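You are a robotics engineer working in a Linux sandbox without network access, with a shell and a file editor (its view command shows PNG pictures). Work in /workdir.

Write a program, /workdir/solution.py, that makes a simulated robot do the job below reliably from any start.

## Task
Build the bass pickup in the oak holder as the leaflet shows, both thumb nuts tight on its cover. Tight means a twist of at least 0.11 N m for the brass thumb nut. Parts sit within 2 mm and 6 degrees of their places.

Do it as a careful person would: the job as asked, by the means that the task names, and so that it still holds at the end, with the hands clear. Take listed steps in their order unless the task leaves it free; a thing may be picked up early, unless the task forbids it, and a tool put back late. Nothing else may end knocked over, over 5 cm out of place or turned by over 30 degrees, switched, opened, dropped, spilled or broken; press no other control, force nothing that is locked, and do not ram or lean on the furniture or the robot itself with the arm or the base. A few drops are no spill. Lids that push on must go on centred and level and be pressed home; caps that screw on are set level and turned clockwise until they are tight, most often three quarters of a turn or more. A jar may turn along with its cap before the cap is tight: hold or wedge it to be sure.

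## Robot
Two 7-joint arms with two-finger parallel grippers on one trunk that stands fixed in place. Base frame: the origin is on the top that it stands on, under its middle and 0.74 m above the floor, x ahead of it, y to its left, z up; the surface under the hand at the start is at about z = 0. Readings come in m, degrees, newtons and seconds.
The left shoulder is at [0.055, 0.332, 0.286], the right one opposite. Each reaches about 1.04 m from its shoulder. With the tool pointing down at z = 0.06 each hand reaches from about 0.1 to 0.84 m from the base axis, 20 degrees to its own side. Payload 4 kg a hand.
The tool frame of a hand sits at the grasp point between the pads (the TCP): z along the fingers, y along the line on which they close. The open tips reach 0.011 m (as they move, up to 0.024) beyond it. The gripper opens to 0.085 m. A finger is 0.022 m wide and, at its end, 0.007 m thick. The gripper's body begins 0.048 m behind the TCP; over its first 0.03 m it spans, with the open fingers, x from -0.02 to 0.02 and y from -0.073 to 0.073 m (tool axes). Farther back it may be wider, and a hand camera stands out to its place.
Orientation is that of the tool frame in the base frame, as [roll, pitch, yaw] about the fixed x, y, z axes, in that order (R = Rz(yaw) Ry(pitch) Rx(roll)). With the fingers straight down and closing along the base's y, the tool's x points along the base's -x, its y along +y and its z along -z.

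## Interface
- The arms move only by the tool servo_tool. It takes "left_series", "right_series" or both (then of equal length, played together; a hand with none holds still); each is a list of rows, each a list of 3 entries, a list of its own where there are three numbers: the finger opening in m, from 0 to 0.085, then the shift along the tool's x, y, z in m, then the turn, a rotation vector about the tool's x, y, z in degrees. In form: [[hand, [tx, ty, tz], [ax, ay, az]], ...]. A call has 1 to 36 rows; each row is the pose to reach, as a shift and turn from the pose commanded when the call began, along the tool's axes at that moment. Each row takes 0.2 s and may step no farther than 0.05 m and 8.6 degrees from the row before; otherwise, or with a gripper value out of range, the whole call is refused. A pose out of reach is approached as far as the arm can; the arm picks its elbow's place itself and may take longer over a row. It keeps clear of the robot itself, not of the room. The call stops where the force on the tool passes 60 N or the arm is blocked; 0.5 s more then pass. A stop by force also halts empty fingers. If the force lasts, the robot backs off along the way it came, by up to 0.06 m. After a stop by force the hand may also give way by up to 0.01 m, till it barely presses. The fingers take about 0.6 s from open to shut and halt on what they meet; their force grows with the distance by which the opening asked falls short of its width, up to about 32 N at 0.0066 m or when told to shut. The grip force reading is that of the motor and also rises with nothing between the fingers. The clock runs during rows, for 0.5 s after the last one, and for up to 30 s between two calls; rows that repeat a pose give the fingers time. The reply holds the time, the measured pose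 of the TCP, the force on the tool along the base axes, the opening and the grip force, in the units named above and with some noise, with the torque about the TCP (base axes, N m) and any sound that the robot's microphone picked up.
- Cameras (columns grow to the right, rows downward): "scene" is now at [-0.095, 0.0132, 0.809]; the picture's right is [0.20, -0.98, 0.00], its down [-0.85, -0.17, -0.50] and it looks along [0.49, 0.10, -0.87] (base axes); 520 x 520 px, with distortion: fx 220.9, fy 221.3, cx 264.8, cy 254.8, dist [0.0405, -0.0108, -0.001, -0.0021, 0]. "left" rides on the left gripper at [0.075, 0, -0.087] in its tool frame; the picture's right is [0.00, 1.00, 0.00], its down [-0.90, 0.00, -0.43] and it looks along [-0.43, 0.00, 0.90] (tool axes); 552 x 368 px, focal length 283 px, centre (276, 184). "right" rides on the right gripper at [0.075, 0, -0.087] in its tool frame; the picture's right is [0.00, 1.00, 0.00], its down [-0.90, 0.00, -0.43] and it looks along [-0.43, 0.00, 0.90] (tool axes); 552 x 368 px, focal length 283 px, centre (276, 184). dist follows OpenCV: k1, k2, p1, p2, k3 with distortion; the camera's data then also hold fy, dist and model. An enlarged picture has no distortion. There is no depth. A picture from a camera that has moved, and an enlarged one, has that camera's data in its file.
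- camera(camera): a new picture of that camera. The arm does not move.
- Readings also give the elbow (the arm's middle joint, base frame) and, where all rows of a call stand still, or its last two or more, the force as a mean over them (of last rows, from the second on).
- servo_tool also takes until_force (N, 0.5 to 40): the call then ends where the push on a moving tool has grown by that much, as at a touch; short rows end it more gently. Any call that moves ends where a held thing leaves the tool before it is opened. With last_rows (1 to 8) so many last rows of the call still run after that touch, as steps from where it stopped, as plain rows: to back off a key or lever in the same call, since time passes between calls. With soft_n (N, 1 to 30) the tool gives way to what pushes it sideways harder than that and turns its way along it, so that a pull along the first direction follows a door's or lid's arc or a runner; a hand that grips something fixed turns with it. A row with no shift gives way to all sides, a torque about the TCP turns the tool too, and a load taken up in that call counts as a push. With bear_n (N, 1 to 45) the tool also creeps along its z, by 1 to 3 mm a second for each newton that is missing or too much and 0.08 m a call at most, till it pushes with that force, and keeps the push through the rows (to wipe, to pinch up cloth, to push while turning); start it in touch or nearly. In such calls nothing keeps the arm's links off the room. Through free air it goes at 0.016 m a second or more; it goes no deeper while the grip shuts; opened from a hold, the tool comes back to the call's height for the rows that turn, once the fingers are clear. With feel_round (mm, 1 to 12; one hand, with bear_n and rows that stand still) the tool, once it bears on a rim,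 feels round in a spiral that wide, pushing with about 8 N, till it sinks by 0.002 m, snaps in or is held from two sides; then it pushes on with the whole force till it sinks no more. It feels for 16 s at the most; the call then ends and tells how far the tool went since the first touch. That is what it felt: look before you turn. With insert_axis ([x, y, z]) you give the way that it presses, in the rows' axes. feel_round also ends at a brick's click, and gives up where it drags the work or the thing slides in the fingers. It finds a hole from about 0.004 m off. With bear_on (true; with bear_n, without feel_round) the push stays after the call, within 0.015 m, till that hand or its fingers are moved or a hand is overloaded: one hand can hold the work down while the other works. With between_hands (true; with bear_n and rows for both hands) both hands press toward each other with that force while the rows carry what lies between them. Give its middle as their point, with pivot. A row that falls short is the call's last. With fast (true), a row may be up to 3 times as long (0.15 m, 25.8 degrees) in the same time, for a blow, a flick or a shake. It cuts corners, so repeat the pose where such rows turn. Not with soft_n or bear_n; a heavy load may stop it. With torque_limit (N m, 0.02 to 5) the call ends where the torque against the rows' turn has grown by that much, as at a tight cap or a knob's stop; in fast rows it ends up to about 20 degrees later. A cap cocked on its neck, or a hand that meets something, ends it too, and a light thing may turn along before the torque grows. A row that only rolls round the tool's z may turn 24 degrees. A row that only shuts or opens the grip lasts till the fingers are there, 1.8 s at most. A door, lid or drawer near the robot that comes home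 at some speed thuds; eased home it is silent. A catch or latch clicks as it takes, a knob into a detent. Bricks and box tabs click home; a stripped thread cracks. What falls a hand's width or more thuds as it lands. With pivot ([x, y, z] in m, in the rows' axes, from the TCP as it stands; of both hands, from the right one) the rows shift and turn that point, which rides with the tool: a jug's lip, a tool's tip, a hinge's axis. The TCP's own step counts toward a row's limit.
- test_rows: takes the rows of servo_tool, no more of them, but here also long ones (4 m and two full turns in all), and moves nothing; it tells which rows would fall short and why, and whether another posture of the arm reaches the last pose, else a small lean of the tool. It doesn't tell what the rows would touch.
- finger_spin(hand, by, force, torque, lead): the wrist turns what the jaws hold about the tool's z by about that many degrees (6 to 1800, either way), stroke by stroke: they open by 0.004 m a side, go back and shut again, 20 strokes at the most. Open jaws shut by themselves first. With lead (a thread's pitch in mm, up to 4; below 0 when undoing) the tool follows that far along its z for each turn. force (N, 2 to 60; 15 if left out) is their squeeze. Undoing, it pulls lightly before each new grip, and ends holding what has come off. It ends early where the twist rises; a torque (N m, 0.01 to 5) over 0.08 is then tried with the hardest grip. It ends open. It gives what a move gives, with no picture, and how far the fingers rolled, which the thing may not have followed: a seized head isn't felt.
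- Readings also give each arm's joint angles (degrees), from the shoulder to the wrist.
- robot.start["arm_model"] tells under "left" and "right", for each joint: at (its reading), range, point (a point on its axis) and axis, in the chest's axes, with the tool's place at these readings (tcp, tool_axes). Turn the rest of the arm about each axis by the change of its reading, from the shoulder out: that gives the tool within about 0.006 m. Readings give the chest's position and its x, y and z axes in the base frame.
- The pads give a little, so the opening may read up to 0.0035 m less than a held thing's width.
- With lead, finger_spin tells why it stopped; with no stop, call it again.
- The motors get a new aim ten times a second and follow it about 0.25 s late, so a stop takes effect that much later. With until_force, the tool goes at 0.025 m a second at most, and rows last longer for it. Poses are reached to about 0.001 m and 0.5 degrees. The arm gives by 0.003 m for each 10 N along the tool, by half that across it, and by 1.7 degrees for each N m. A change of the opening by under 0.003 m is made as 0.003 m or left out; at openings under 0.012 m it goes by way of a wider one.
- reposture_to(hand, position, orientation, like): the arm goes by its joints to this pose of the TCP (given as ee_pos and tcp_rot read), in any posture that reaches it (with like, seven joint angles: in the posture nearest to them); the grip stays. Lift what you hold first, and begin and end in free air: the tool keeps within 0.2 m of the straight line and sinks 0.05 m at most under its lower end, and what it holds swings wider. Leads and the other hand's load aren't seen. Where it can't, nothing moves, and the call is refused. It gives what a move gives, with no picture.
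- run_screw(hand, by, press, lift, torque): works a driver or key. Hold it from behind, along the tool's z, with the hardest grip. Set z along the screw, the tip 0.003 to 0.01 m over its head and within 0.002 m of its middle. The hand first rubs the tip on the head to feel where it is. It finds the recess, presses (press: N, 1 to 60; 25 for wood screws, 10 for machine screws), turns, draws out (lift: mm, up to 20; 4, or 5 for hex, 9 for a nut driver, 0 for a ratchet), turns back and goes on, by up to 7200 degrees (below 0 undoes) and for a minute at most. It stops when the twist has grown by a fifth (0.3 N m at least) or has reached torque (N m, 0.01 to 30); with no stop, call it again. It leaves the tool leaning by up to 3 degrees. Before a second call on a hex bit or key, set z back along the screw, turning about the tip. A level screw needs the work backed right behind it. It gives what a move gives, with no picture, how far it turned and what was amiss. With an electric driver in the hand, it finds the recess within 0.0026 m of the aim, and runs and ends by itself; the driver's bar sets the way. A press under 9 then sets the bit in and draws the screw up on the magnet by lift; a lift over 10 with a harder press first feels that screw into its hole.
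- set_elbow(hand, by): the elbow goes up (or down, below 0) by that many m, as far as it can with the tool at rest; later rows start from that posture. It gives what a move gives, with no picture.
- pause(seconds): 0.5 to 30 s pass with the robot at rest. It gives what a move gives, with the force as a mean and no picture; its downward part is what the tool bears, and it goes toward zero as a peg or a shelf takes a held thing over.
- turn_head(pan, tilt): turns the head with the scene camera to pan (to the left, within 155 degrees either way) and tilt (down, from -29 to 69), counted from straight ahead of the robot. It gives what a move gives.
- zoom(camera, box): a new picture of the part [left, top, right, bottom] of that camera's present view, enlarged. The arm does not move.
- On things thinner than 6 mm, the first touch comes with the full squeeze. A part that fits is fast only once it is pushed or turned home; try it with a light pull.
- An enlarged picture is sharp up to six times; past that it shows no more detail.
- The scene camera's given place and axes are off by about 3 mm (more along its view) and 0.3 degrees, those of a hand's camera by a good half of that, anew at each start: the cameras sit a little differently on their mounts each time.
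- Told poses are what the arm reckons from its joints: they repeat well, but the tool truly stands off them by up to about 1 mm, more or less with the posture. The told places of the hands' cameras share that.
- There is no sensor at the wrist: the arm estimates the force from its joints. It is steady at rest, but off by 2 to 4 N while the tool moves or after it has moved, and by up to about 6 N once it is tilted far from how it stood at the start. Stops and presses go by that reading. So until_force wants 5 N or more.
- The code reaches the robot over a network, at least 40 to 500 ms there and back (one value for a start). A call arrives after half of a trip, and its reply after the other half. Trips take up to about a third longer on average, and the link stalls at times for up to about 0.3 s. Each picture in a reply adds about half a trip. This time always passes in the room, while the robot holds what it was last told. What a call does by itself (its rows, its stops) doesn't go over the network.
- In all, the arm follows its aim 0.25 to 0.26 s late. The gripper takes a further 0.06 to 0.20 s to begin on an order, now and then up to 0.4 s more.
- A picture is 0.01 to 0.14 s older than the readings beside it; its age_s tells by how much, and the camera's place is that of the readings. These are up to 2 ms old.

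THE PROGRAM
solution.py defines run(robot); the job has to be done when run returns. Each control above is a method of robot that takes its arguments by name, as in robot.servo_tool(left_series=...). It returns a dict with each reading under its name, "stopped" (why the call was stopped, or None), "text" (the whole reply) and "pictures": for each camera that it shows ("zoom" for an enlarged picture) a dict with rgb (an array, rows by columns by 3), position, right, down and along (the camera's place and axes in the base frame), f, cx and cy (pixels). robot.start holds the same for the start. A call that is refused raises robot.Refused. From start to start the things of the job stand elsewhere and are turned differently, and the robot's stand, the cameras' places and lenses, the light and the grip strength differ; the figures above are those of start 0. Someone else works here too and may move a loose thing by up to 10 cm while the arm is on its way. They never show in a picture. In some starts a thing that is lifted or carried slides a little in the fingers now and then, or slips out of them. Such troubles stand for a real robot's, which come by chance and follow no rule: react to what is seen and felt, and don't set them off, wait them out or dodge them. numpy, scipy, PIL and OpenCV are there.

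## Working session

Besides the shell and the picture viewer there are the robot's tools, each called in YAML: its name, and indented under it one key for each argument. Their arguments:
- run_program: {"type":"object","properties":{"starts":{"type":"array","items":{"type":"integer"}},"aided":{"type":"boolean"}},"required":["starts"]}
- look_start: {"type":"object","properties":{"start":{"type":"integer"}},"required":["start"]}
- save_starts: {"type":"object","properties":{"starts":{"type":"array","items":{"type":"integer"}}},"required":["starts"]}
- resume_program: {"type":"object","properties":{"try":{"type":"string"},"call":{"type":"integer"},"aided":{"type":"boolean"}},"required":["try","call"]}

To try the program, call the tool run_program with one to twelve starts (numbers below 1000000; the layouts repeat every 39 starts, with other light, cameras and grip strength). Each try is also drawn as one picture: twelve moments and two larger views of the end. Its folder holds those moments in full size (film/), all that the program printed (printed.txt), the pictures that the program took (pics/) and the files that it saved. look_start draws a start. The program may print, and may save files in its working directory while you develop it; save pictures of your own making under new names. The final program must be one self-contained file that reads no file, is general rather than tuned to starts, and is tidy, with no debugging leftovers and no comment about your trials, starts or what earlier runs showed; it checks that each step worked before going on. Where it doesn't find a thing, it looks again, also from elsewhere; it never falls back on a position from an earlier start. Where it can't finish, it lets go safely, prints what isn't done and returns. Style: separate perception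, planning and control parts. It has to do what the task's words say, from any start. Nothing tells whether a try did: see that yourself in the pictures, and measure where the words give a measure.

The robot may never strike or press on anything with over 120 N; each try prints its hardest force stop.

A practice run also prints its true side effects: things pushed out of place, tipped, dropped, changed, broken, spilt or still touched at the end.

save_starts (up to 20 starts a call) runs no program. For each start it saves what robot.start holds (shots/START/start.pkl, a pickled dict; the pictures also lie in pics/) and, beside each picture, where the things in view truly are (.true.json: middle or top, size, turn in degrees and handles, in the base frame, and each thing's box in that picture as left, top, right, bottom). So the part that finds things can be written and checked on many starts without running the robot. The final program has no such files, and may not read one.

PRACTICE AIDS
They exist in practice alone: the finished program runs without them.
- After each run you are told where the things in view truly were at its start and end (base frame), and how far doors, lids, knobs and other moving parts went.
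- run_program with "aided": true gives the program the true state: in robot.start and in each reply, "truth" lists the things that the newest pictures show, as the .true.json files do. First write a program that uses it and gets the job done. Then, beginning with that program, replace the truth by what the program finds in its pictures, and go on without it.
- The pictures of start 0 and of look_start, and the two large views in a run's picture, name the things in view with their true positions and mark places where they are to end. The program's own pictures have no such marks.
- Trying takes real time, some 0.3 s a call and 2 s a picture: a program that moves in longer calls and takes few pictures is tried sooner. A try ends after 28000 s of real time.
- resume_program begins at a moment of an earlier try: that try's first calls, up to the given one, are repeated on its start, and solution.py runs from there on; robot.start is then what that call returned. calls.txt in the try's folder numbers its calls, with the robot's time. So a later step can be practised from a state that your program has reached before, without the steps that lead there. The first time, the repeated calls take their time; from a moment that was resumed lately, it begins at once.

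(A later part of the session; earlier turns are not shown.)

```bash
cd /workdir && cat src/10_geometry.py src/20_drawings.py
```

```text
"""Builds the bass pickup in its oak holder, in the order of the leaflet.

Lengths are millimetres and angles degrees; metres appear only where the robot is spoken to.
Poses are 4 x 4 matrices. The file has these parts:

    geometry and drawings   shapes of the parts, the hand and the bench
    perception              finding things in pictures and measuring their poses
    planning                kinematics, clearance, routes and grasps
    control                 calls to the robot
    the job                 the steps of the leaflet, each with its checks
"""
import contextlib
import itertools
import random
from collections import Counter
from dataclasses import dataclass, replace
from functools import cached_property

import cv2
import numpy as np
from scipy import ndimage
from scipy.spatial.transform import Rotation

# ======================================================================================
# Geometry
# ======================================================================================


def shift(x=0.0, y=0.0, z=0.0):
    pose = np.eye(4)
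    pose[:3, 3] = x, y, z
    return pose


def turn(x=0.0, y=0.0, z=0.0):
    """The pose that is turned by a rotation vector."""
    pose = np.eye(4)
    pose[:3, :3] = cv2.Rodrigues(np.radians([x, y, z]))[0]
    return pose


def twisted(twist):
    """The pose for three shifts and three turns."""
    return shift(*twist[:3]) @ turn(*twist[3:])


def inverse(pose):
    return np.linalg.inv(pose)


def apply(pose, points):
    return np.asarray(points, float) @ pose[:3, :3].T + pose[:3, 3]


def rotation_vector(pose):
    return Rotation.from_matrix(pose[..., :3, :3]).as_rotvec(degrees=True)


def heading(pose):
    """The direction of the pose's x axis, seen from above."""
    return np.degrees(np.arctan2(pose[1, 0], pose[0, 0]))


def levelled(pose):
    """The pose on the bench that has the same place and heading."""
    return shift(*pose[:2, 3]) @ turn(z=heading(pose))


def apart(a, b):
    """The level distance between two poses."""
    return np.hypot(*(a[:2, 3] - b[:2, 3]))


def raised(pose, height):
    return shift(z=height) @ pose


def angle_between(a, b):
    return norm(rotation_vector(inverse(a) @ b))


def norm(vectors):
    return np.linalg.norm(vectors, axis=-1)


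def unit(vectors):
    return vectors / np.maximum(norm(vectors), 1e-9)[..., None]


def wrap(angle, period=360.0):
    return (angle + period / 2) % period - period / 2


def middles(count):
    """The middles of so many equal parts of the span from 0 to 1."""
    return (np.arange(count) + 0.5) / max(count, 1)


def grid(xs=(0,), ys=(0,), zs=(0,)):
    return np.stack(np.meshgrid(xs, ys, zs, indexing='ij'), -1).reshape(-1, 3).astype(float)


def about(reach, step):
    """Values from -reach to reach, with zero among them."""
    return step * np.arange(-(reach // step), reach // step + 1)


@dataclass
class Solid:
    """A block whose upright edges are rounded; rounded all the way it is a cylinder."""
    pose: np.ndarray
    half: np.ndarray
    radius: float = 0.0

    def moved(self, pose):
        return Solid(pose @ self.pose, self.half, self.radius)

    def corners(self):
        return apply(self.pose, self.half * list(itertools.product((-1, 1), repeat=3)))

    def bends(self):
        """The centres of the four rounded corners, as complex numbers."""
        x, y = self.half[:2] - self.radius
        return np.array([x + 1j * y, -x + 1j * y, -x - 1j * y, x - 1j * y])

    def placed(self, spots, heights, ways):
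        """Edge samples (n, 2, 3), each a point and a direction, for every spot at every height."""
        edges = np.zeros((len(heights), len(spots), 2, 3))
        edges[:, :, 0, 0], edges[:, :, 0, 1], edges[:, :, 0, 2] = spots.real, spots.imag, np.c_[heights]
        edges[:, :, 1] = ways
        edges = edges.reshape(-1, 2, 3) @ self.pose[:3, :3].T
        edges[:, 0] += self.pose[:3, 3]
        return edges

    def rims(self):
        """Samples of the outlines of the top and of the underside."""
        spots, ways, bends = [], [], self.bends()
        for k, (a, b) in enumerate(zip(bends, np.roll(bends, -1))):
            arc = 1j ** (k + middles(round(np.sqrt(3 * self.radius))))
            side = middles(round(abs(b - a) / 3))
            spots += [a + self.radius * arc, a + (b - a) * side + self.radius * 1j ** (k + 1)]
            ways += [1j * arc, np.full(len(side), 1j ** (k + 2))]
        ways = np.concatenate(ways)
        return self.placed(np.concatenate(spots), self.half[2] * np.array([-1, 1]), np.c_[ways.real, ways.imag, 0 * ways.real])

    def uprights(self, eye):
        """Samples of the upright edges, or of the outlines of the rounded corners as seen from the eye."""
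        spots = self.bends()
        if self.radius:
            toward = complex(*((eye - self.pose[:3, 3]) @ self.pose[:3, :2])) - spots
            outward = np.outer((-1j, 1j), toward / abs(toward))
            spots = (spots + self.radius * outward)[np.angle(outward) // (np.pi / 2) % 4 == np.arange(4)]
        return self.placed(spots, self.half[2] * (2 * middles(round(self.half[2] / 1.2)) - 1), (0, 0, 1))


def block(xs, ys, zs, radius=0.0):
    spans = np.array([xs, ys, zs], float)
    return Solid(shift(*spans.mean(1)), np.ptp(spans, axis=1) / 2, radius)


def slab(length, width, zs, radius=0.0):
    return block((-length / 2, length / 2), (-width / 2, width / 2), zs, radius)


def cylinder(x, y, zs, radius):
    return block((x - radius, x + radius), (y - radius, y + radius), zs, radius)


def distances(points, solids):
    """Signed distances from points (..., 3) to each of the solids, as (..., solids)."""
    poses = np.array([s.pose for s in solids], 'f4')
    radius = np.array([s.radius for s in solids], 'f4')
    half = np.array([s.half for s in solids], 'f4')
    points = np.asarray(points, 'f4')
    x, y, z = (abs(points @ poses[:, :3, i].T - (poses[:, :3, i] * poses[:, :3, 3]).sum(1)) - half[:, i]
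               for i in range(3))

    def corner(a, b):
        return np.sqrt(np.maximum(a, 0) ** 2 + np.maximum(b, 0) ** 2) + np.minimum(np.maximum(a, b), 0)

    return corner(corner(x + radius, y + radius) - radius, z)


def between_poses(a, b, share):
    pose = a @ turn(*rotation_vector(inverse(a) @ b) * share)
    pose[:3, 3] = a[:3, 3] + share * (b[:3, 3] - a[:3, 3])
    return pose
# ======================================================================================
# Drawings: the hand, the parts and the bench
# ======================================================================================

WIDE_OPEN = 85.0
CAMERA_MOUNT = shift(75, 0, -87) @ turn(y=-25.5) @ turn(z=90)


def finger_reach(gap):
    """How far the fingertips stand beyond the tool point."""
    return float(np.interp(gap, [0, 15, 25, 40, 55, 70, 85], [24.1, 24.3, 23.8, 22.6, 19.9, 16.1, 10.8]))


def finger_pads(gap, thickness=7.0):
    tip = finger_reach(gap) - 0.3
    return [block((-10.9, 10.9), (side * gap / 2, side * (gap / 2 + thickness)), (tip - 37.2, tip)) for side in (-1, 1)]


def hand_balls(gap):
    """Balls (x, y, z, radius) that wrap the hand, in the tool frame."""
    tip, pad = finger_reach(gap), gap / 2
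    finger = [(x, pad + y, tip, 0) for x in (-11, 11) for y in (0, 7)]
    finger += [(x, pad + 3.5, tip - 3.5, 3.5) for x in (-7, 0, 7)]
    finger += [(x, pad + 7, tip - back, 7) for x in (-5, 5) for back in (12, 22, 32)]
    finger += [(0, y, z, r) for y, z, r in np.linspace((pad + 14, tip - 44, 15), (max(50, pad + 14), -64, 20), 3)]
    body = [(0, y, -69, 21) for y in (-25, 0, 25)] + [(0, 0, z, 40) for z in (-105, -140, -180)]
    body += [(80, 0, -98, 27), (48, 0, -105, 20), (-35, 0, -99, 24)] + [(57, y, -151, 21) for y in (-29, 0, 29)]
    return np.vstack([finger, np.multiply(finger, [1, -1, 1, 1]), body])


class Shape:
    """A rigid body made of solids and holes; x runs along it and z up from its underside.
    Its crispness tells how well its edges stand out in a picture."""

    def __init__(self, name, solids, holes=(), crispness=1.0):
        self.name, self.solids, self.holes, self.crispness = name, list(solids), list(holes), crispness
        corners = np.vstack([solid.corners() for solid in self.solids])
        self.length, self.width, self.height = np.ptp(corners, axis=0)
        self.round = abs(self.length - self.width) < 0.1
        rims = np.vstack([solid.rims() for solid in self.solids])
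        self.rims = rims[self.creased(rims)]
        self.mouths = [hole.rims() for hole in self.holes]

    def creased(self, edges):
        """Which edges are neither buried nor flush with a face."""
        first = unit(np.cross(edges[:, 1], [0.02, 0.01, 1]))
        angles = np.radians(np.arange(22.5, 360, 45))[:, None, None]
        ring = edges[:, 0] + 0.4 * (np.cos(angles) * first + np.sin(angles) * np.cross(edges[:, 1], first))
        return (distances(ring, self.solids).min(-1) < 0).sum(0) % 4 > 0

    def edges(self, eye):
        """Points and directions (n, 2, 3) of the rims, outlines and holes; the last do not show from the side."""
        mouths = self.mouths if abs(unit(eye - [0, 0, self.height / 2])[2]) > 0.35 else []
        return np.vstack([self.rims] + mouths + [solid.uprights(eye) for solid in self.solids])


@dataclass(eq=False)
class Thing:
    shape: Shape
    pose: np.ndarray
    support: float = 1.0  # the share of its edges that was found in the picture

    @property
    def solids(self):
        return [solid.moved(self.pose) for solid in self.shape.solids]

    @property
    def middle(self):
        return apply(self.pose, [0, 0, self.shape.height / 2])

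    @property
    def bottom(self):
        return self.outline()[:, 2].min()

    @property
    def top(self):
        return self.outline()[:, 2].max()

    @property
    def lean(self):
        """The angle between its z axis and the vertical."""
        return np.degrees(np.arccos(min(1, abs(self.pose[2, 2]))))

    @property
    def askew(self):
        """Whether it rests neither on its underside nor on its side."""
        return 3 < self.lean < 87

    @property
    def upside_down(self):
        return self.pose[2, 2] < -0.4

    @property
    def on_studs(self):
        """Whether it is the base plate, face down and propped up by its own studs."""
        return self.shape is PLATE and self.upside_down

    @property
    def on_edge(self):
        """Whether it is a long thing that has rolled onto its side."""
        return abs(self.pose[2, 1]) > abs(self.pose[2, 2]) and not self.shape.round

    @property
    def breadth(self):
        """Its size from side to side, as it lies or as it is held."""
        return self.shape.height if self.on_edge else self.shape.width

    def moved(self, pose):
        return Thing(self.shape, pose @ self.pose, self.support)

    def corners(self, margin=0.0):
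        """The corners of the box round it, grown by a margin."""
        half = np.array([self.shape.length, self.shape.width, self.shape.height]) / 2
        return Solid(self.pose @ shift(z=half[2]), half + margin).corners()

    def outline(self):
        """Points along its rims."""
        return apply(self.pose, self.shape.rims[:, 0])

    def tipped(self, x=0.0, y=0.0, z=0.0):
        """Its pose after a turn about its middle."""
        return shift(*self.middle) @ turn(x, y, z) @ shift(*-self.middle) @ self.pose


def solids_of(things):
    return [solid for thing in things for solid in thing.solids]


def joined(things, frame):
    """One thing, with the given frame, made of several."""
    moves = [(thing.shape, inverse(frame) @ thing.pose) for thing in things]
    solids = [solid.moved(move) for shape, move in moves for solid in shape.solids]
    holes = [hole.moved(move) for shape, move in moves for hole in shape.holes]
    return Thing(Shape('assembly', solids, holes, 0.7), frame)


SIDES = (-1, 1)
ROW, PIN, STUD = 12.0, 46.0, 64.0  # places of the coils' rows, their pins and the studs, from the middle
POLE_PLACES = (-36.0, -18.0, 0.0, 18.0, 36.0)

SCREWS = [cylinder(end * 100.5, 0, (3, 5.5), 5) for end in SIDES]
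HOLDER = Shape('holder', [slab(178.4, 75, (0, 16)), slab(221, 23, (0, 3))] + SCREWS
               + [block((end * 74.7, end * 89.2), (-37.5, 37.5), (16, 20.8)) for end in SIDES]
               + [block((end * 52.6, end * 74.2), (side * 27, side * 37.5), (16, 20.8))
                  for end in SIDES for side in SIDES], crispness=0.6)
PLATE = Shape('base plate', [slab(147.6, 52, (0, 5)), slab(81, 7, (5, 7.2))]
              + [block((-40.5, 40.5), (side * 20.6, side * 22.7), (5, 7.2)) for side in SIDES]
              + [cylinder(end * PIN, side * ROW, (5, 23.5), 1.75) for end in SIDES for side in SIDES]
              + [cylinder(end * STUD, 0, (5, 37.5), 1.9) for end in SIDES])
MAGNET = Shape('magnet', [slab(86.8, 15, (0, 6.5))], crispness=0.8)
COIL = Shape('coil', [slab(102, 23, (0, 2.25), 6.5), slab(99.4, 20.6, (2.25, 11.75), 5.5), slab(102, 23, (11.75, 14), 6.5)],
             [cylinder(x, 0, (0, 14), 4.85) for x in POLE_PLACES]
             + [cylinder(end * PIN, 0, (0, 14), 2.1) for end in SIDES], crispness=0.9)
POLE = Shape('pole', [cylinder(0, 0, (1, 18), 4.7), cylinder(0, 0, (0, 19), 3.9)], crispness=0.6)
COVER = Shape('cover', [slab(107.7, 52.3, (0, 24), 3.2), slab(144.5, 17.8, (0, 24), 8.5)],
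              [cylinder(x, side * ROW, (22, 24), 5.35) for x in POLE_PLACES for side in SIDES]
              + [cylinder(end * STUD, 0, (0, 24), 2.25) for end in SIDES] + [slab(104, 48.6, (0, 22), 1.5)])
NUT = Shape('thumb nut', [cylinder(0, 0, (3, 12), 7.75), cylinder(0, 0, (0, 4), 6.3)], [cylinder(0, 0, (0, 12), 2.25)])
KIT = {PLATE: 1, COVER: 1, COIL: 2, MAGNET: 2, NUT: 2, POLE: 10}

POLE_BLOCK = Shape('pole block', [slab(152, 68, (0, 11))],
                   [cylinder(30 * k, side * 17, (0, 11), 5) for k in range(-2, 3) for side in SIDES])
LEAFLET_LEAN = shift(z=5.6) @ turn(x=-59)
LEAFLET = Shape('leaflet', [block((-210, 210), (-300, 0), (-1, 0)).moved(LEAFLET_LEAN)])
LEAFLET_STAND = block((-213, 213), (-304, 8), (-150, 3)).moved(LEAFLET_LEAN)

# The work place round the holder, x away from the robot and y to its left.
FAR = 3000.0
POLE_BLOCK_PLACE = shift(-75, 215) @ turn(z=90)
LEAFLET_PLACE = shift(186, 0) @ turn(z=90)
WORK_AREA = block((-385, 350), (-385, 362), (-FAR, FAR))
WALLS = [block((-FAR, FAR), (362, FAR), (-FAR, FAR)), block((380, FAR), (-FAR, FAR), (-FAR, FAR))]
NEXT_PLACE = [block((-125, 400), (-FAR, -386), (0, 32)), block((-118, -12), (-FAR, -403), (0, 120)),
              block((-200, 400), (-FAR, -530), (0, 215)), block((160, 400), (-FAR, -420), (0, 295))]

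# What stands round the robot, in its base frame.
POST_FOOT = [cylinder(0, 0, (0, 85), 52), block((0, 75), (-28, 28), (85, 108))]
POST_STEM = slab(60, 56, (0, 420)).moved(shift(z=60) @ turn(y=-18))
HEAD_POST = POST_FOOT + [block((-220, 22), (-28, 28), (0, 700)), block((-220, 0), (-70, 70), (700, 900))]
ARM_FEET = [cylinder(55, side * 332, (0, 300), 52) for side in SIDES]
ROOM = [block((-FAR, FAR), (-FAR, FAR), (1200, FAR)), block((-FAR, -650), (-FAR, FAR), (-FAR, FAR))]


def layer(top):
    return slab(2 * FAR, 2 * FAR, (-FAR, top))


@dataclass(eq=False)
class Seat:
    """A place in the pickup, given in the frame of the part that forms it."""
    name: str
    shape: Shape
    host: 'Seat'
    place: np.ndarray
    entry: float  # the height above its place at which the part first needs to be in line
    drop: float  # the height from which it may be let go
    slack: float  # how far short of home it may seem to be when it comes to a stop
    pose: np.ndarray = None  # where the part was seen to sit, in the holder's frame


def leaflet_steps():
    """The seats in the order of the leaflet, after the holder's own. The holder's y points to the robot."""
    holder = Seat('holder', HOLDER, None, np.eye(4), 0, 0, 0, np.eye(4))
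    plate = Seat('base plate', PLATE, holder, shift(z=16), 4.8, 0.5, 2.6)
    rows = {'far': -ROW, 'near': ROW}
    magnets = [Seat(f'{row} magnet', MAGNET, plate, shift(0, y, 5), 20, 1.0, 1.8) for row, y in rows.items()]
    coils = {row: Seat(f'{row} coil', COIL, plate, shift(0, y, 11.5), 12.5, 8.0, 3.0) for row, y in rows.items()}
    poles = [Seat(f'{row} pole {k + 1}', POLE, coil, shift(x), 14, 9.0, 1.5)
             for row, coil in coils.items() for k, x in enumerate(POLE_PLACES)]
    cover = Seat('cover', COVER, plate, shift(z=5), 33, 2.0, 2.5)
    nuts = [Seat(f'{end} thumb nut', NUT, plate, shift(x, 0, 29), 9, 4.5, 5.0)
            for end, x in (('right', -STUD), ('left', STUD))]
    return [holder, plate, *magnets, *coils.values(), *poles, cover, *nuts]
```

```bash
cd /workdir && sed -i "/_wrap(Job, 'topple')/d" dev/trace.py && cat src/41_planner.py
```

```text
# ======================================================================================
# Planning: grasps, places and viewpoints
# ======================================================================================

CLUTTER_TOP = 60.0  # nothing in the work area is taller than this
HOVER = 72.0  # the height of the lowest point of the hand and its load between moves
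GRIP_HEIGHT = {PLATE: 0.8, MAGNET: 3.0, COIL: 7.5, POLE: 9.0, COVER: 9.0, NUT: 4.0}  # fingertips over the underside
CARRY_WEIGHTS = np.array([1, 1, 1, 1, 0.7, 0.7, 0.3])  # how much each joint counts in the length of a carry
NUT_GRIP = Thing(NUT, shift(z=finger_reach(NUT.width) + GRIP_HEIGHT[NUT]) @ DOWN)
STROKE = 140.0  # how far the hand rolls at a time on a nut; a longer stroke would swing the elbow out
RELEASE = 4.0  # how much wider than a part the fingers open to let it go


@dataclass
class Move:
    """A tool pose to which an arm comes straight down, from the posture q, with its fingers so far apart."""
    tool: np.ndarray
    gap: float
    cost: float
    held: Thing = None  # the part in the tool frame, when the fingers are shut
    laden: bool = False  # whether the hand comes with the part or for it
    hover: float = HOVER
    stroke: np.ndarray = None  # the shift by which the shut fingers then draw a part over the bench
    arm: Arm = None
    q: np.ndarray = None


def wrapped(gap, held=None):
    """The balls round the hand and what it holds."""
    if held is None:
        return hand_balls(gap)
    corners = held.corners()
    return np.vstack([hand_balls(gap), np.c_[np.vstack([corners, (corners[:4] + corners[4:]) / 2]), np.zeros(12)]])


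def lowest(tool, balls):
    return (apply(tool, balls[:, :3])[:, 2] - balls[:, 3]).min()


def hand_room(tools, gaps, solids, heights=(0, 6, 14, 26, 44)):
    """The least distance between the hand and the solids on the way down to each of the tool poses."""
    tools, gaps = np.array(tools), np.broadcast_to(gaps, len(tools))
    near = [solids[i] for i in np.flatnonzero(distances(tools[:, :3, 3], solids).min(0) < 230)]
    room = np.full(len(tools), 99.0)
    for gap in np.unique(gaps) if near else ():
        balls, chosen = hand_balls(gap), tools[gaps == gap]
        centres = balls[:, :3] @ chosen[:, :3, :3].swapaxes(1, 2) + chosen[:, None, :3, 3]
        room[gaps == gap] = np.min([(distances(centres + [0, 0, height], near).min(2) - 1.1 * balls[:, 3]).min(1)
                                    for height in heights], 0)
    return room


def grasp_pose(thing, tip, tilt, skew=0.0):
    """The tool pose that has the fingertips at a point, and the thing as it is held once the pads have squared it up.
    They close along its y axis, unless it is on its edge."""
    azimuth = heading(thing.pose) if thing.on_edge else heading(thing.pose @ turn(z=90)) - 90
    square = shift(*tip) @ turn(z=azimuth) @ DOWN
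    to_tool = turn(y=tilt) @ shift(z=-finger_reach(thing.breadth))
    held = thing.moved(inverse(square @ to_tool))
    if thing.shape is POLE and held.pose[2, 2] > 0:  # either end may be its top
        held.pose = held.pose @ shift(z=thing.shape.height) @ turn(y=180)
    return square @ turn(z=skew) @ to_tool, held


def lying_grasps(thing, awkward):
    """Grasps of a round thing on its side. The hand leans so far toward its top that it can then stand the thing up,
    with the pads and the camera just clear of the bench. The awkward ones only get it out of a tight place."""
    shape = thing.shape
    level_spin = np.degrees(np.arctan2(thing.pose[2, 1], thing.pose[2, 0]))
    ways = [(0, offset, -1.5) for offset in about(8, 4)] if awkward else []
    for tilt in (0, -25, 25) if awkward else (52, -38):
        sine, cosine = abs(turn(y=tilt)[0, [2, 0]])
        offset = 0 if awkward else np.sign(tilt) * (shape.height / 2 + 0.3 - 11 * cosine)
        ways.append((tilt, offset, 0.7 + 11 * sine - shape.width / 2))
    for spin, (tilt, offset, height) in itertools.product((0, 180), ways):
        frame = thing.pose @ turn(z=level_spin + spin)
        tip = thing.middle + offset * np.cross(frame[:3, 1], (0, 0, 1)) + [0, 0, height]
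        tool, held = grasp_pose(Thing(shape, frame), tip, tilt)
        if awkward or held.pose[2, 2] < 0:
            yield awkward * (abs(offset) / 4 + height + 4), shape.width, tool, held


def standing_grasps(thing, awkward):
    """Grasps of a thing on its underside or its edge. The awkward ones take a round thing with the edges of the pads,
    and a long one with the pads at an angle to its sides. One on its head is taken so that it can be turned over."""
    shape = thing.shape
    tall = shape.width if thing.on_edge else shape.height
    overturn = thing.upside_down and not awkward
    if shape.round:
        ways = itertools.product(range(0, 360, 15), (-6, 6) if awkward else [0], [0])
    elif overturn:
        ways = itertools.product((0, 180), (-40, -32), [0])
    elif shape is COVER and thing.on_edge:  # it is hollow but for its ends
        ways = itertools.product((0, 180), (-52, 52), [0])
    else:
        ways = itertools.product((0, 180), about(0.38 * min(shape.length, 104), 13 if awkward else 8),
                                 (-40, -20, 20, 40) if awkward else [0])
    tilts = [-42] if overturn else [0, -10, 10, -20, 20, -30, 30, -42, 42]
    for (spin, offset, skew), tilt in itertools.product(ways, tilts):
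        frame = thing.pose @ turn(z=spin)
        height = max(GRIP_HEIGHT[shape], 0.6 + 11 * np.sin(np.radians(abs(tilt))), thing.on_edge * min(tall - 10, 22)) - tall / 2
        tip = thing.middle + offset * frame[:3, 0] + [0, 0, height]
        span = thing.breadth / np.cos(np.radians(skew)) + 22 * np.tan(np.radians(abs(skew)))
        yield abs(tilt) / 5 + abs(offset) / 8 + abs(skew) / 5, span, *grasp_pose(Thing(shape, frame), tip, tilt, skew)


class Planner:
    def __init__(self, arms):
        self.arms = arms
        self.bench = None

    def other(self, arm):
        return self.arms[1 - self.arms.index(arm)]

    def fixtures(self, arm):
        if self.bench:
            return self.bench.fixtures
        centres, radii = arm.balls(arm.q, hand_balls(arm.gap))  # the bench has not been seen yet
        left = max(440, (centres[:, 1] + radii).max() + 10)
        return HEAD_POST + ROOM + [layer(100), block((-FAR, FAR), (left, FAR), (-FAR, FAR))] + [
            block((x, FAR), (-FAR, FAR), (-FAR, top)) for x, top in ((130, 210), (470, 290), (640, FAR))]

    def route(self, arm, q, held):
        """Postures that take an arm to q with what it holds, or None. At work, the other arm is always at rest."""
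        other = self.other(arm)
        balls = wrapped(held.breadth, held) if held else wrapped(WIDE_OPEN)
        solids = self.fixtures(arm) + [layer(CLUTTER_TOP)]
        return Space(arm, balls, solids, other, REST if self.bench else other.q, bool(held)).route(arm.q, q)

    def low_space(self, arm, gap):
        """The space of an arm whose fingers are down among the parts."""
        balls = hand_balls(gap)
        return Space(arm, balls[balls[:, 3] > 12], self.bench.fixtures + [layer(0)], self.other(arm), REST)

    def postures(self, arm, move):
        """The postures from which an arm can make a move, and their costs. The other arm is taken to be at rest."""
        above = raised(move.tool, max(0, move.hover - lowest(move.tool, wrapped(min(move.gap, 30), move.held))))
        present, reached = arm.kinematics.converge(arm.q[None], above)
        q = np.vstack([arm.kinematics.postures(above), present[reached & (abs(present - arm.q).max() < 20)]])
        if len(q):
            balls = wrapped(move.held.breadth, move.held) if move.laden else wrapped(WIDE_OPEN)
            q = q[Space(arm, balls, self.bench.fixtures + [layer(CLUTTER_TOP - 8)], self.other(arm), REST).clearance(q) > 0]
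        if not len(q):
            return q, np.zeros(0)
        _, room, slack = self.low_space(arm, move.gap).descents(q, above, move.tool)
        costs = (move.cost + np.maximum(0, 25 - room) / 5 + np.maximum(0, 20 - slack) / 5
                 + np.maximum(0, 10 - abs(q[:, [1, 5]])).sum(1) / 8)
        able = (room > 0) & (slack > JOINT_SLACK)
        return q[able], costs[able]

    def options(self, arm, moves, onward=None):
        """The moves that the arm can make, each in its best posture, the more promising ones first.
        With onward, a function that gives the postures and costs of the move to follow, these count too."""
        for move in sorted(moves, key=lambda move: move.cost + angle_between(arm.tool, move.tool) / 90):
            later, later_costs = onward(move) if onward else (arm.q[None], np.zeros(1))
            q, costs = self.postures(arm, move) if len(later) else ([], None)
            if len(q):
                carry = norm((q[:, None] - later) * CARRY_WEIGHTS)
                if onward or move.laden:
                    costs = costs + np.where(carry < 150, carry / 45 + later_costs, np.inf).min(1)
                costs = costs + norm(q - arm.q) / 90
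                if costs.min() < np.inf:
                    yield replace(move, cost=costs.min(), arm=arm, q=q[costs.argmin()])

    def best(self, arm, moves, onward=None):
        """The cheapest of the first few moves that the arm can make."""
        options = sorted(itertools.islice(self.options(arm, moves, onward), 4), key=lambda move: move.cost)
        return next((move for move in options if self.route(arm, move.q, move.held if move.laden else None)), None)

    def grasps(self, thing, awkward=False):
        """The grasps of a loose thing that leave room for the hand."""
        lying = thing.shape.round and thing.lean > 37
        costs, spans, tools, helds = zip(*(lying_grasps if lying else standing_grasps)(thing, awkward))
        others = solids_of(other for other in self.bench.things if other is not thing) + self.bench.fixtures
        shut = hand_room(tools, thing.breadth, others, [0])
        gaps = np.minimum(np.add.outer([16, 9, 5], spans), WIDE_OPEN)
        rooms = np.array([np.minimum(shut, hand_room(tools, gap, others + thing.solids)) for gap in gaps])
        penalties = np.where(rooms > 0.3, np.maximum(0, 4 - rooms) * 1.5 + [[0], [1], [3]], np.inf)
        troubles = self.bench.troubles(thing)  # after a grasp has failed, others get their chance
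        penalties += 3 * min(troubles, 3) * np.random.default_rng(troubles).random(len(tools))
        return [Move(tools[i], gaps[k, i], costs[i] + penalties[k, i], helds[i])
                for i, k in enumerate(penalties.argmin(0)) if penalties[k, i] < np.inf]

    def release_height(self, tool, seat):
        """How far above this tool pose the fingers have to stay to be clear of the pickup."""
        heights = np.arange(0, 16, 0.5)
        solids = solids_of(self.bench.built)
        room = hand_room([raised(tool, height) for height in heights], seat.shape.width + 1, solids, [0])
        return heights[room < -0.5].max(initial=-0.5) + 0.5

    def placings(self, held, seat, spare=0.0):
        """The moves that bring a part, as it is held, to its seat. With spare, they allow for its sliding a little."""
        lean = np.degrees(np.arccos(np.clip(-held.pose[2, 2], -1, 1)))
        if held.shape is not seat.shape or lean > 24 or abs(held.pose[1, 2]) > 0.08:
            return []
        if seat.shape is NUT and (lean > 5 or abs(held.middle[0]) > 2.5):
            return []
        tools = [self.bench.target(seat) @ turn(z=spin) @ inverse(held.pose) for spin in (0, 180)]
        others = solids_of(self.bench.loose + [self.bench.pole_block])
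        return [Move(tool, seat.shape.width + RELEASE, lean / 4, held, True) for tool in tools
                if self.release_height(tool, seat) <= seat.drop * (1 - spare)
                and hand_room([tool], seat.shape.width + RELEASE, others)[0] > 0]

    def seating(self, held, seat, tool):
        """Of the two tool poses that bring a held part to its seat, the one nearer to that given."""
        tools = [self.bench.target(seat) @ turn(z=spin) @ inverse(held.pose) for spin in (0, 180)]
        return min(tools, key=lambda other: angle_between(tool, other))

    def screwing(self, seat, arms):
        """A move that brings open fingers round the nut at a seat, at the middle of a stroke.
        A rolling hand takes the arm toward its smallest joint angles, so it starts from those."""
        nut = self.bench.target(seat)
        moves = [Move(nut @ turn(z=spin) @ inverse(NUT_GRIP.pose), NUT.width + 10, 0) for spin in range(0, 360, 20)]
        options = [replace(move, cost=cost + norm(q) / 10 + 6 * change, arm=arm, q=q) for change, arm in enumerate(arms)
                   for move in moves for q, cost in zip(*self.postures(arm, move))]
        for margin, move in itertools.product((10, 0), sorted(options, key=lambda move: move.cost)):
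            if all(self.can_go_on(move, move.tool @ turn(z=side * STROKE / 2), margin) for side in SIDES):
                return move
        return None

    def can_go_on(self, move, end, margin=0.0):
        """Whether the arm can take the tool from the end of a move straight on to another pose."""
        q = move.arm.kinematics.converge(move.q[None], move.tool, 5)[0]
        _, room, slack = self.low_space(move.arm, move.gap).descents(q, move.tool, end)
        return room[0] > margin and slack[0] > JOINT_SLACK

    def onward(self, arm, seat):
        """A function that gives, for a grasp, the postures in which the arm easily seats the part, and their costs."""
        known = {}

        def postures(grasp):
            key = (grasp.held.pose.round() + 0.0).tobytes()
            if key not in known:
                found = [self.postures(arm, move) for move in self.placings(grasp.held, seat, spare=0.15)]
                q, costs = (np.concatenate(part) for part in zip((np.zeros((0, 7)), []), *found))
                known[key] = q[costs < 7.5], costs[costs < 7.5]
            return known[key]
        return postures

    def choose(self, things, arms, seat=None, awkward=False):
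        """The best grasp of any of the things, and that thing; with a seat, one that takes it straight there."""
        grasps = [(thing, self.grasps(thing, awkward)) for thing in things if arms and not self.burden(thing)
                  and (not seat or thing.shape is seat.shape and not (thing.askew or thing.on_edge))]
        grasps.sort(key=lambda pair: (min((move.cost for move in pair[1]), default=0) // 2, apart(pair[0].pose, self.bench.frame)))
        choices = []
        for change, arm in enumerate(arms):
            onward = seat and self.onward(arm, seat)
            for thing, moves in grasps:
                move = self.best(arm, moves, onward)
                if move and move.cost < 6:
                    return thing, move
                choices += [(move.cost + 3 * change, thing, move)] if move else []
        return min(choices, key=lambda choice: choice[0])[1:] if choices else None

    def builders(self, arms):
        """The arms that reach the holder with ease."""
        return [arm for arm in arms if 265 < norm(self.bench.frame[:2, 3] - arm.kinematics.shoulder[:2]) < 650]

    def fetching(self, things, seat, arms):
        """The thing to go for next and the move: a grasp that takes it straight to its seat if there is one,
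        else any grasp, else a stroke that draws it into the open. That also gets its turn where grasps keep failing."""
        builders = self.builders(arms)
        stubborn = [thing for thing in things if self.bench.troubles(thing) % 4 == 3 or thing.on_studs]
        return (self.dragging(stubborn, arms) or self.choose(things, arms, seat) or self.choose(things, builders)
                or self.choose(things, [arm for arm in arms if arm not in builders])
                or self.choose(things, arms, awkward=True) or self.dragging(things, arms) or (None, None))

    def adapted(self, move, before, thing):
        """The move that was planned for a thing, if that is nearly where it was thought to be and the hand nearly fits."""
        tool = shift(*(thing.middle - before.middle)[:2]) @ move.tool
        others = solids_of(other for other in self.bench.things if other is not thing)
        near = distances(thing.outline(), before.solids).min(1).max() < 3
        return replace(move, tool=tool) if near and hand_room([tool], move.gap, others)[0] > -1.5 else None

    def strokes(self, thing):
        """Shifts that bring a thing into more open ground without running it into anything fixed, the best first."""
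        bench = self.bench
        fixed = solids_of(bench.built + [bench.pole_block]) + bench.fixtures + ARM_FEET
        loose = solids_of(other for other in bench.loose if other is not thing) + [layer(-FAR / 2)]
        outline, rolls = thing.outline(), thing.shape.round and thing.lean > 45

        def ease(stroke):
            path = outline + np.linspace(0, stroke, 7)[:, None]
            room = distances(path, fixed).min((1, 2))
            if room[1:].min() < np.clip(room[0] - 1, -0.3, 2) or not bench.within(thing.middle + stroke[None])[0]:
                return -np.inf
            middle = thing.middle + stroke + [0, 0, 50]
            return (min(distances(middle, bench.fixtures).min(), 120) + min(distances(middle, ARM_FEET).min(), 220)
                    + 4 * min(room[-1], 20) + 3 * min(distances(path[1:], loose).min(), 5)
                    - max(norm(middle - bench.frame[:3, 3]), 200) / 2 - rolls * abs(np.cross(stroke, thing.pose[:3, 2])[2]))

        strokes = [turn(z=angle)[:3, 0] * length for angle in range(0, 360, 20) for length in (35, 70)]
        eases = np.array([ease(stroke) for stroke in strokes])
        return [strokes[k] for k in np.argsort(-eases) if eases[k] > ease(np.zeros(3))]

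    def presses(self, thing, others):
        """Moves that set the lowest edge of the shut fingertips on the top of a thing."""
        top = max(solid.corners()[:, 2].max() for solid in thing.solids if min(solid.half[:2]) > 3)
        tips = grid((-11, 11), (-7, 7), [finger_reach(0)])
        leans = [(0, 0), *itertools.product((20, 35, 48), (0, 90, 180, 270))]
        moves = []
        for offset, azimuth, (tilt, spin) in itertools.product(about(0.42 * thing.shape.length, 18), range(0, 360, 15), leans):
            tool = shift(*(thing.middle + offset * thing.pose[:3, 0])[:2], top) @ turn(z=azimuth) @ DOWN @ turn(y=tilt) @ turn(z=spin)
            heights = apply(tool, tips)[:, 2]
            edge = tips[heights < heights.min() + 0.1].mean(0)
            moves.append(Move(tool @ shift(*-edge), 0, (abs(offset) + tilt + spin % 180 / 3) / 10))
        tools = [move.tool for move in moves]
        return list(itertools.compress(moves, (hand_room(tools, 0, others) > 0) & (hand_room(tools, 0, thing.solids, [2]) > 0)))

    @staticmethod
    def rightings(plate, others):
        """Moves that bring the shut fingers beside the raised edge of the plate on its studs, and strokes that roll it back."""
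        outward = unit(plate.pose[:3, 2] * [1, 1, 0])
        edge = apply(plate.pose, [0, np.sign(plate.pose[2, 1]) * PLATE.width / 2, 0])
        tools = [shift(*edge + 22 * outward + offset * plate.pose[:3, 0]) @ turn(z=azimuth) @ DOWN @ shift(z=-finger_reach(0))
                 for offset in about(24, 24) for azimuth in range(0, 360, 30)]
        rooms = hand_room([raised(tool, -26) for tool in tools], 0, others + plate.solids)
        return [Move(tool, 0, 0) for tool, room in zip(tools, rooms) if room > 0], [[0, 0, 28] - 75 * outward]

    def dragging(self, things, arms):
        """A thing, and a move that presses on its top and draws it into the open, or one that rolls it over."""
        for thing in itertools.filterfalse(self.burden, things):
            others = solids_of(other for other in self.bench.things if other is not thing) + self.bench.fixtures
            presses, strokes = self.rightings(thing, others) if thing.on_studs else (self.presses(thing, others), self.strokes(thing))
            moves = sorted((move for arm in arms for move in itertools.islice(self.options(arm, presses), 20)), key=lambda move: move.cost)
            for stroke, move in itertools.product(strokes, moves):
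                end = shift(*stroke) @ move.tool
                if self.can_go_on(move, end) and hand_room([end], 0, others) > 0:
                    return thing, replace(move, stroke=stroke)
        return None

    def burden(self, thing):
        """The loose things that rest on this one."""
        return [other for other in self.bench.loose if other is not thing and other.bottom > thing.bottom + 2.5
                and distances(other.middle * [1, 1, 0] + [0, 0, thing.bottom + 2], thing.solids).min() < 1]

    def neighbours(self, thing):
        """The loose things that may be in the way of taking this one, nearest first."""
        gaps = {other: distances(other.corners(), thing.solids).min() for other in self.bench.loose if other is not thing}
        return self.burden(thing) or sorted((other for other in gaps if gaps[other] < 35), key=gaps.get)

    def free_spots(self, arm):
        """Spots on the bench that have room for the held part, well apart, the handiest first."""
        bench, reach = self.bench, arm.held.shape.length / 2
        spots = bench.cells[bench.doubt < 0.3] * [1, 1, 0]
        room = distances(spots + [0, 0, 2], solids_of(bench.things)).min(1) - reach
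        open_air = distances(spots + [0, 0, 50], bench.fixtures).min(1)
        spans = np.array([norm(spots[:, :2] - a.kinematics.shoulder[:2]) for a in self.arms])
        builders = [[a in self.builders(self.arms)] for a in self.arms]
        handy = (builders & (spans > 280) & (spans < 660)).any(0) & (spans > 200).all(0)
        costs = (norm(spots - arm.tool[:3, 3]) / 150 + np.maximum(0, 40 - room) / 5 + np.maximum(0, 130 - open_air) / 12
                 + 20 * ~handy + np.maximum(0, abs(spans[self.arms.index(arm)] - 480) - 170) / 25)
        costs += 10 * (norm(spots[:, None] - np.reshape(bench.failures, (-1, 3))) < 60).sum(1)
        costs[(room < 4) | (open_air < reach + 15)] = np.inf
        while np.isfinite(costs).any():
            spot = spots[costs.argmin()]
            yield spot
            costs[norm(spots - spot) < 45] = np.inf

    def leavings(self, arm, spot, attitude):
        """The moves that leave the held part on a spot and in an attitude, turned about the vertical in any way."""
        held, gap = arm.held, arm.held.breadth + 12
        tools = [shift(*spot) @ turn(z=spin) @ attitude @ inverse(held.pose) for spin in range(0, 360, 30)]
        tools = [raised(tool, max(0, 0.3 - lowest(tool, np.vstack([hand_balls(held.breadth), hand_balls(gap)])))) for tool in tools
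                 if tool[2, 2] < (-0.5 if tool[2, 3] < 95 else -0.15)]
        rooms = hand_room(tools, gap, solids_of(self.bench.things)) if tools else []
        return [Move(tool, gap, 0, held, True) for tool, room in zip(tools, rooms) if room > 3]

    def setting_down(self, arm):
        """A move that leaves the held part, upright if it can be, where it is easily taken to its seat or stood up.
        A long part that is held on its edge or its head is leaned so far that it settles the right way up."""
        held, spare = arm.held, None
        seat = next((seat for seat in self.bench.seats if seat.pose is None), None)
        seat = seat if seat and seat.shape is held.shape else None
        upright, *others = attitudes(held.shape)
        if not held.shape.round:
            others.insert(0, resting(held.shape, turn(y=-60) if held.pose[2, 2] > 0.5 else turn(x=45)))
        for attitude in [upright] + [rest @ turn(z=spin) for rest in others for spin in (0, 180)]:
            lying = held.shape.round and attitude is not upright
            for spot in itertools.islice(self.free_spots(arm), 14):
                moves = self.leavings(arm, spot, attitude)
                handy = [move for move in moves if not lying or self.choose([held.moved(move.tool)], self.arms)]
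                move = self.best(arm, handy)
                if move and (lying or self.choose([held.moved(move.tool)], self.arms, seat)):
                    return move
                spare = spare or self.best(arm, moves)
            if spare:
                self.bench.failures.append(held.moved(spare.tool).middle)
                return spare
        return None

    @staticmethod
    def straight_down(arm):
        """The move that leaves the held part right under the hand."""
        tool = raised(arm.aim, -arm.held.moved(arm.aim).bottom)
        return Move(tool, arm.gap + RELEASE + 2, 0, arm=arm, q=arm.q)

    def viewpoint(self, point, distance, arms, azimuths=range(0, 360, 30), slants=(-15, 10, -38, 35)):
        """A move that puts a hand's camera at a distance from a point on the bench, with a clear line of sight."""
        for arm in arms:
            cameras = [(shift(*point) @ turn(z=azimuth) @ DOWN @ turn(y=slant) @ turn(z=90) @ shift(z=-distance), abs(slant + 15) / 12)
                       for azimuth in azimuths for slant in slants]
            moves = [Move(camera @ turn(x=-8) @ inverse(CAMERA_MOUNT), WIDE_OPEN, cost, hover=0) for camera, cost in cameras
                     if distances(np.linspace(camera[:3, 3], point, 12)[:-1], self.bench.fixtures).min() > 5]
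            chosen = self.best(arm, moves)
            if chosen:
                return chosen
        return None
```

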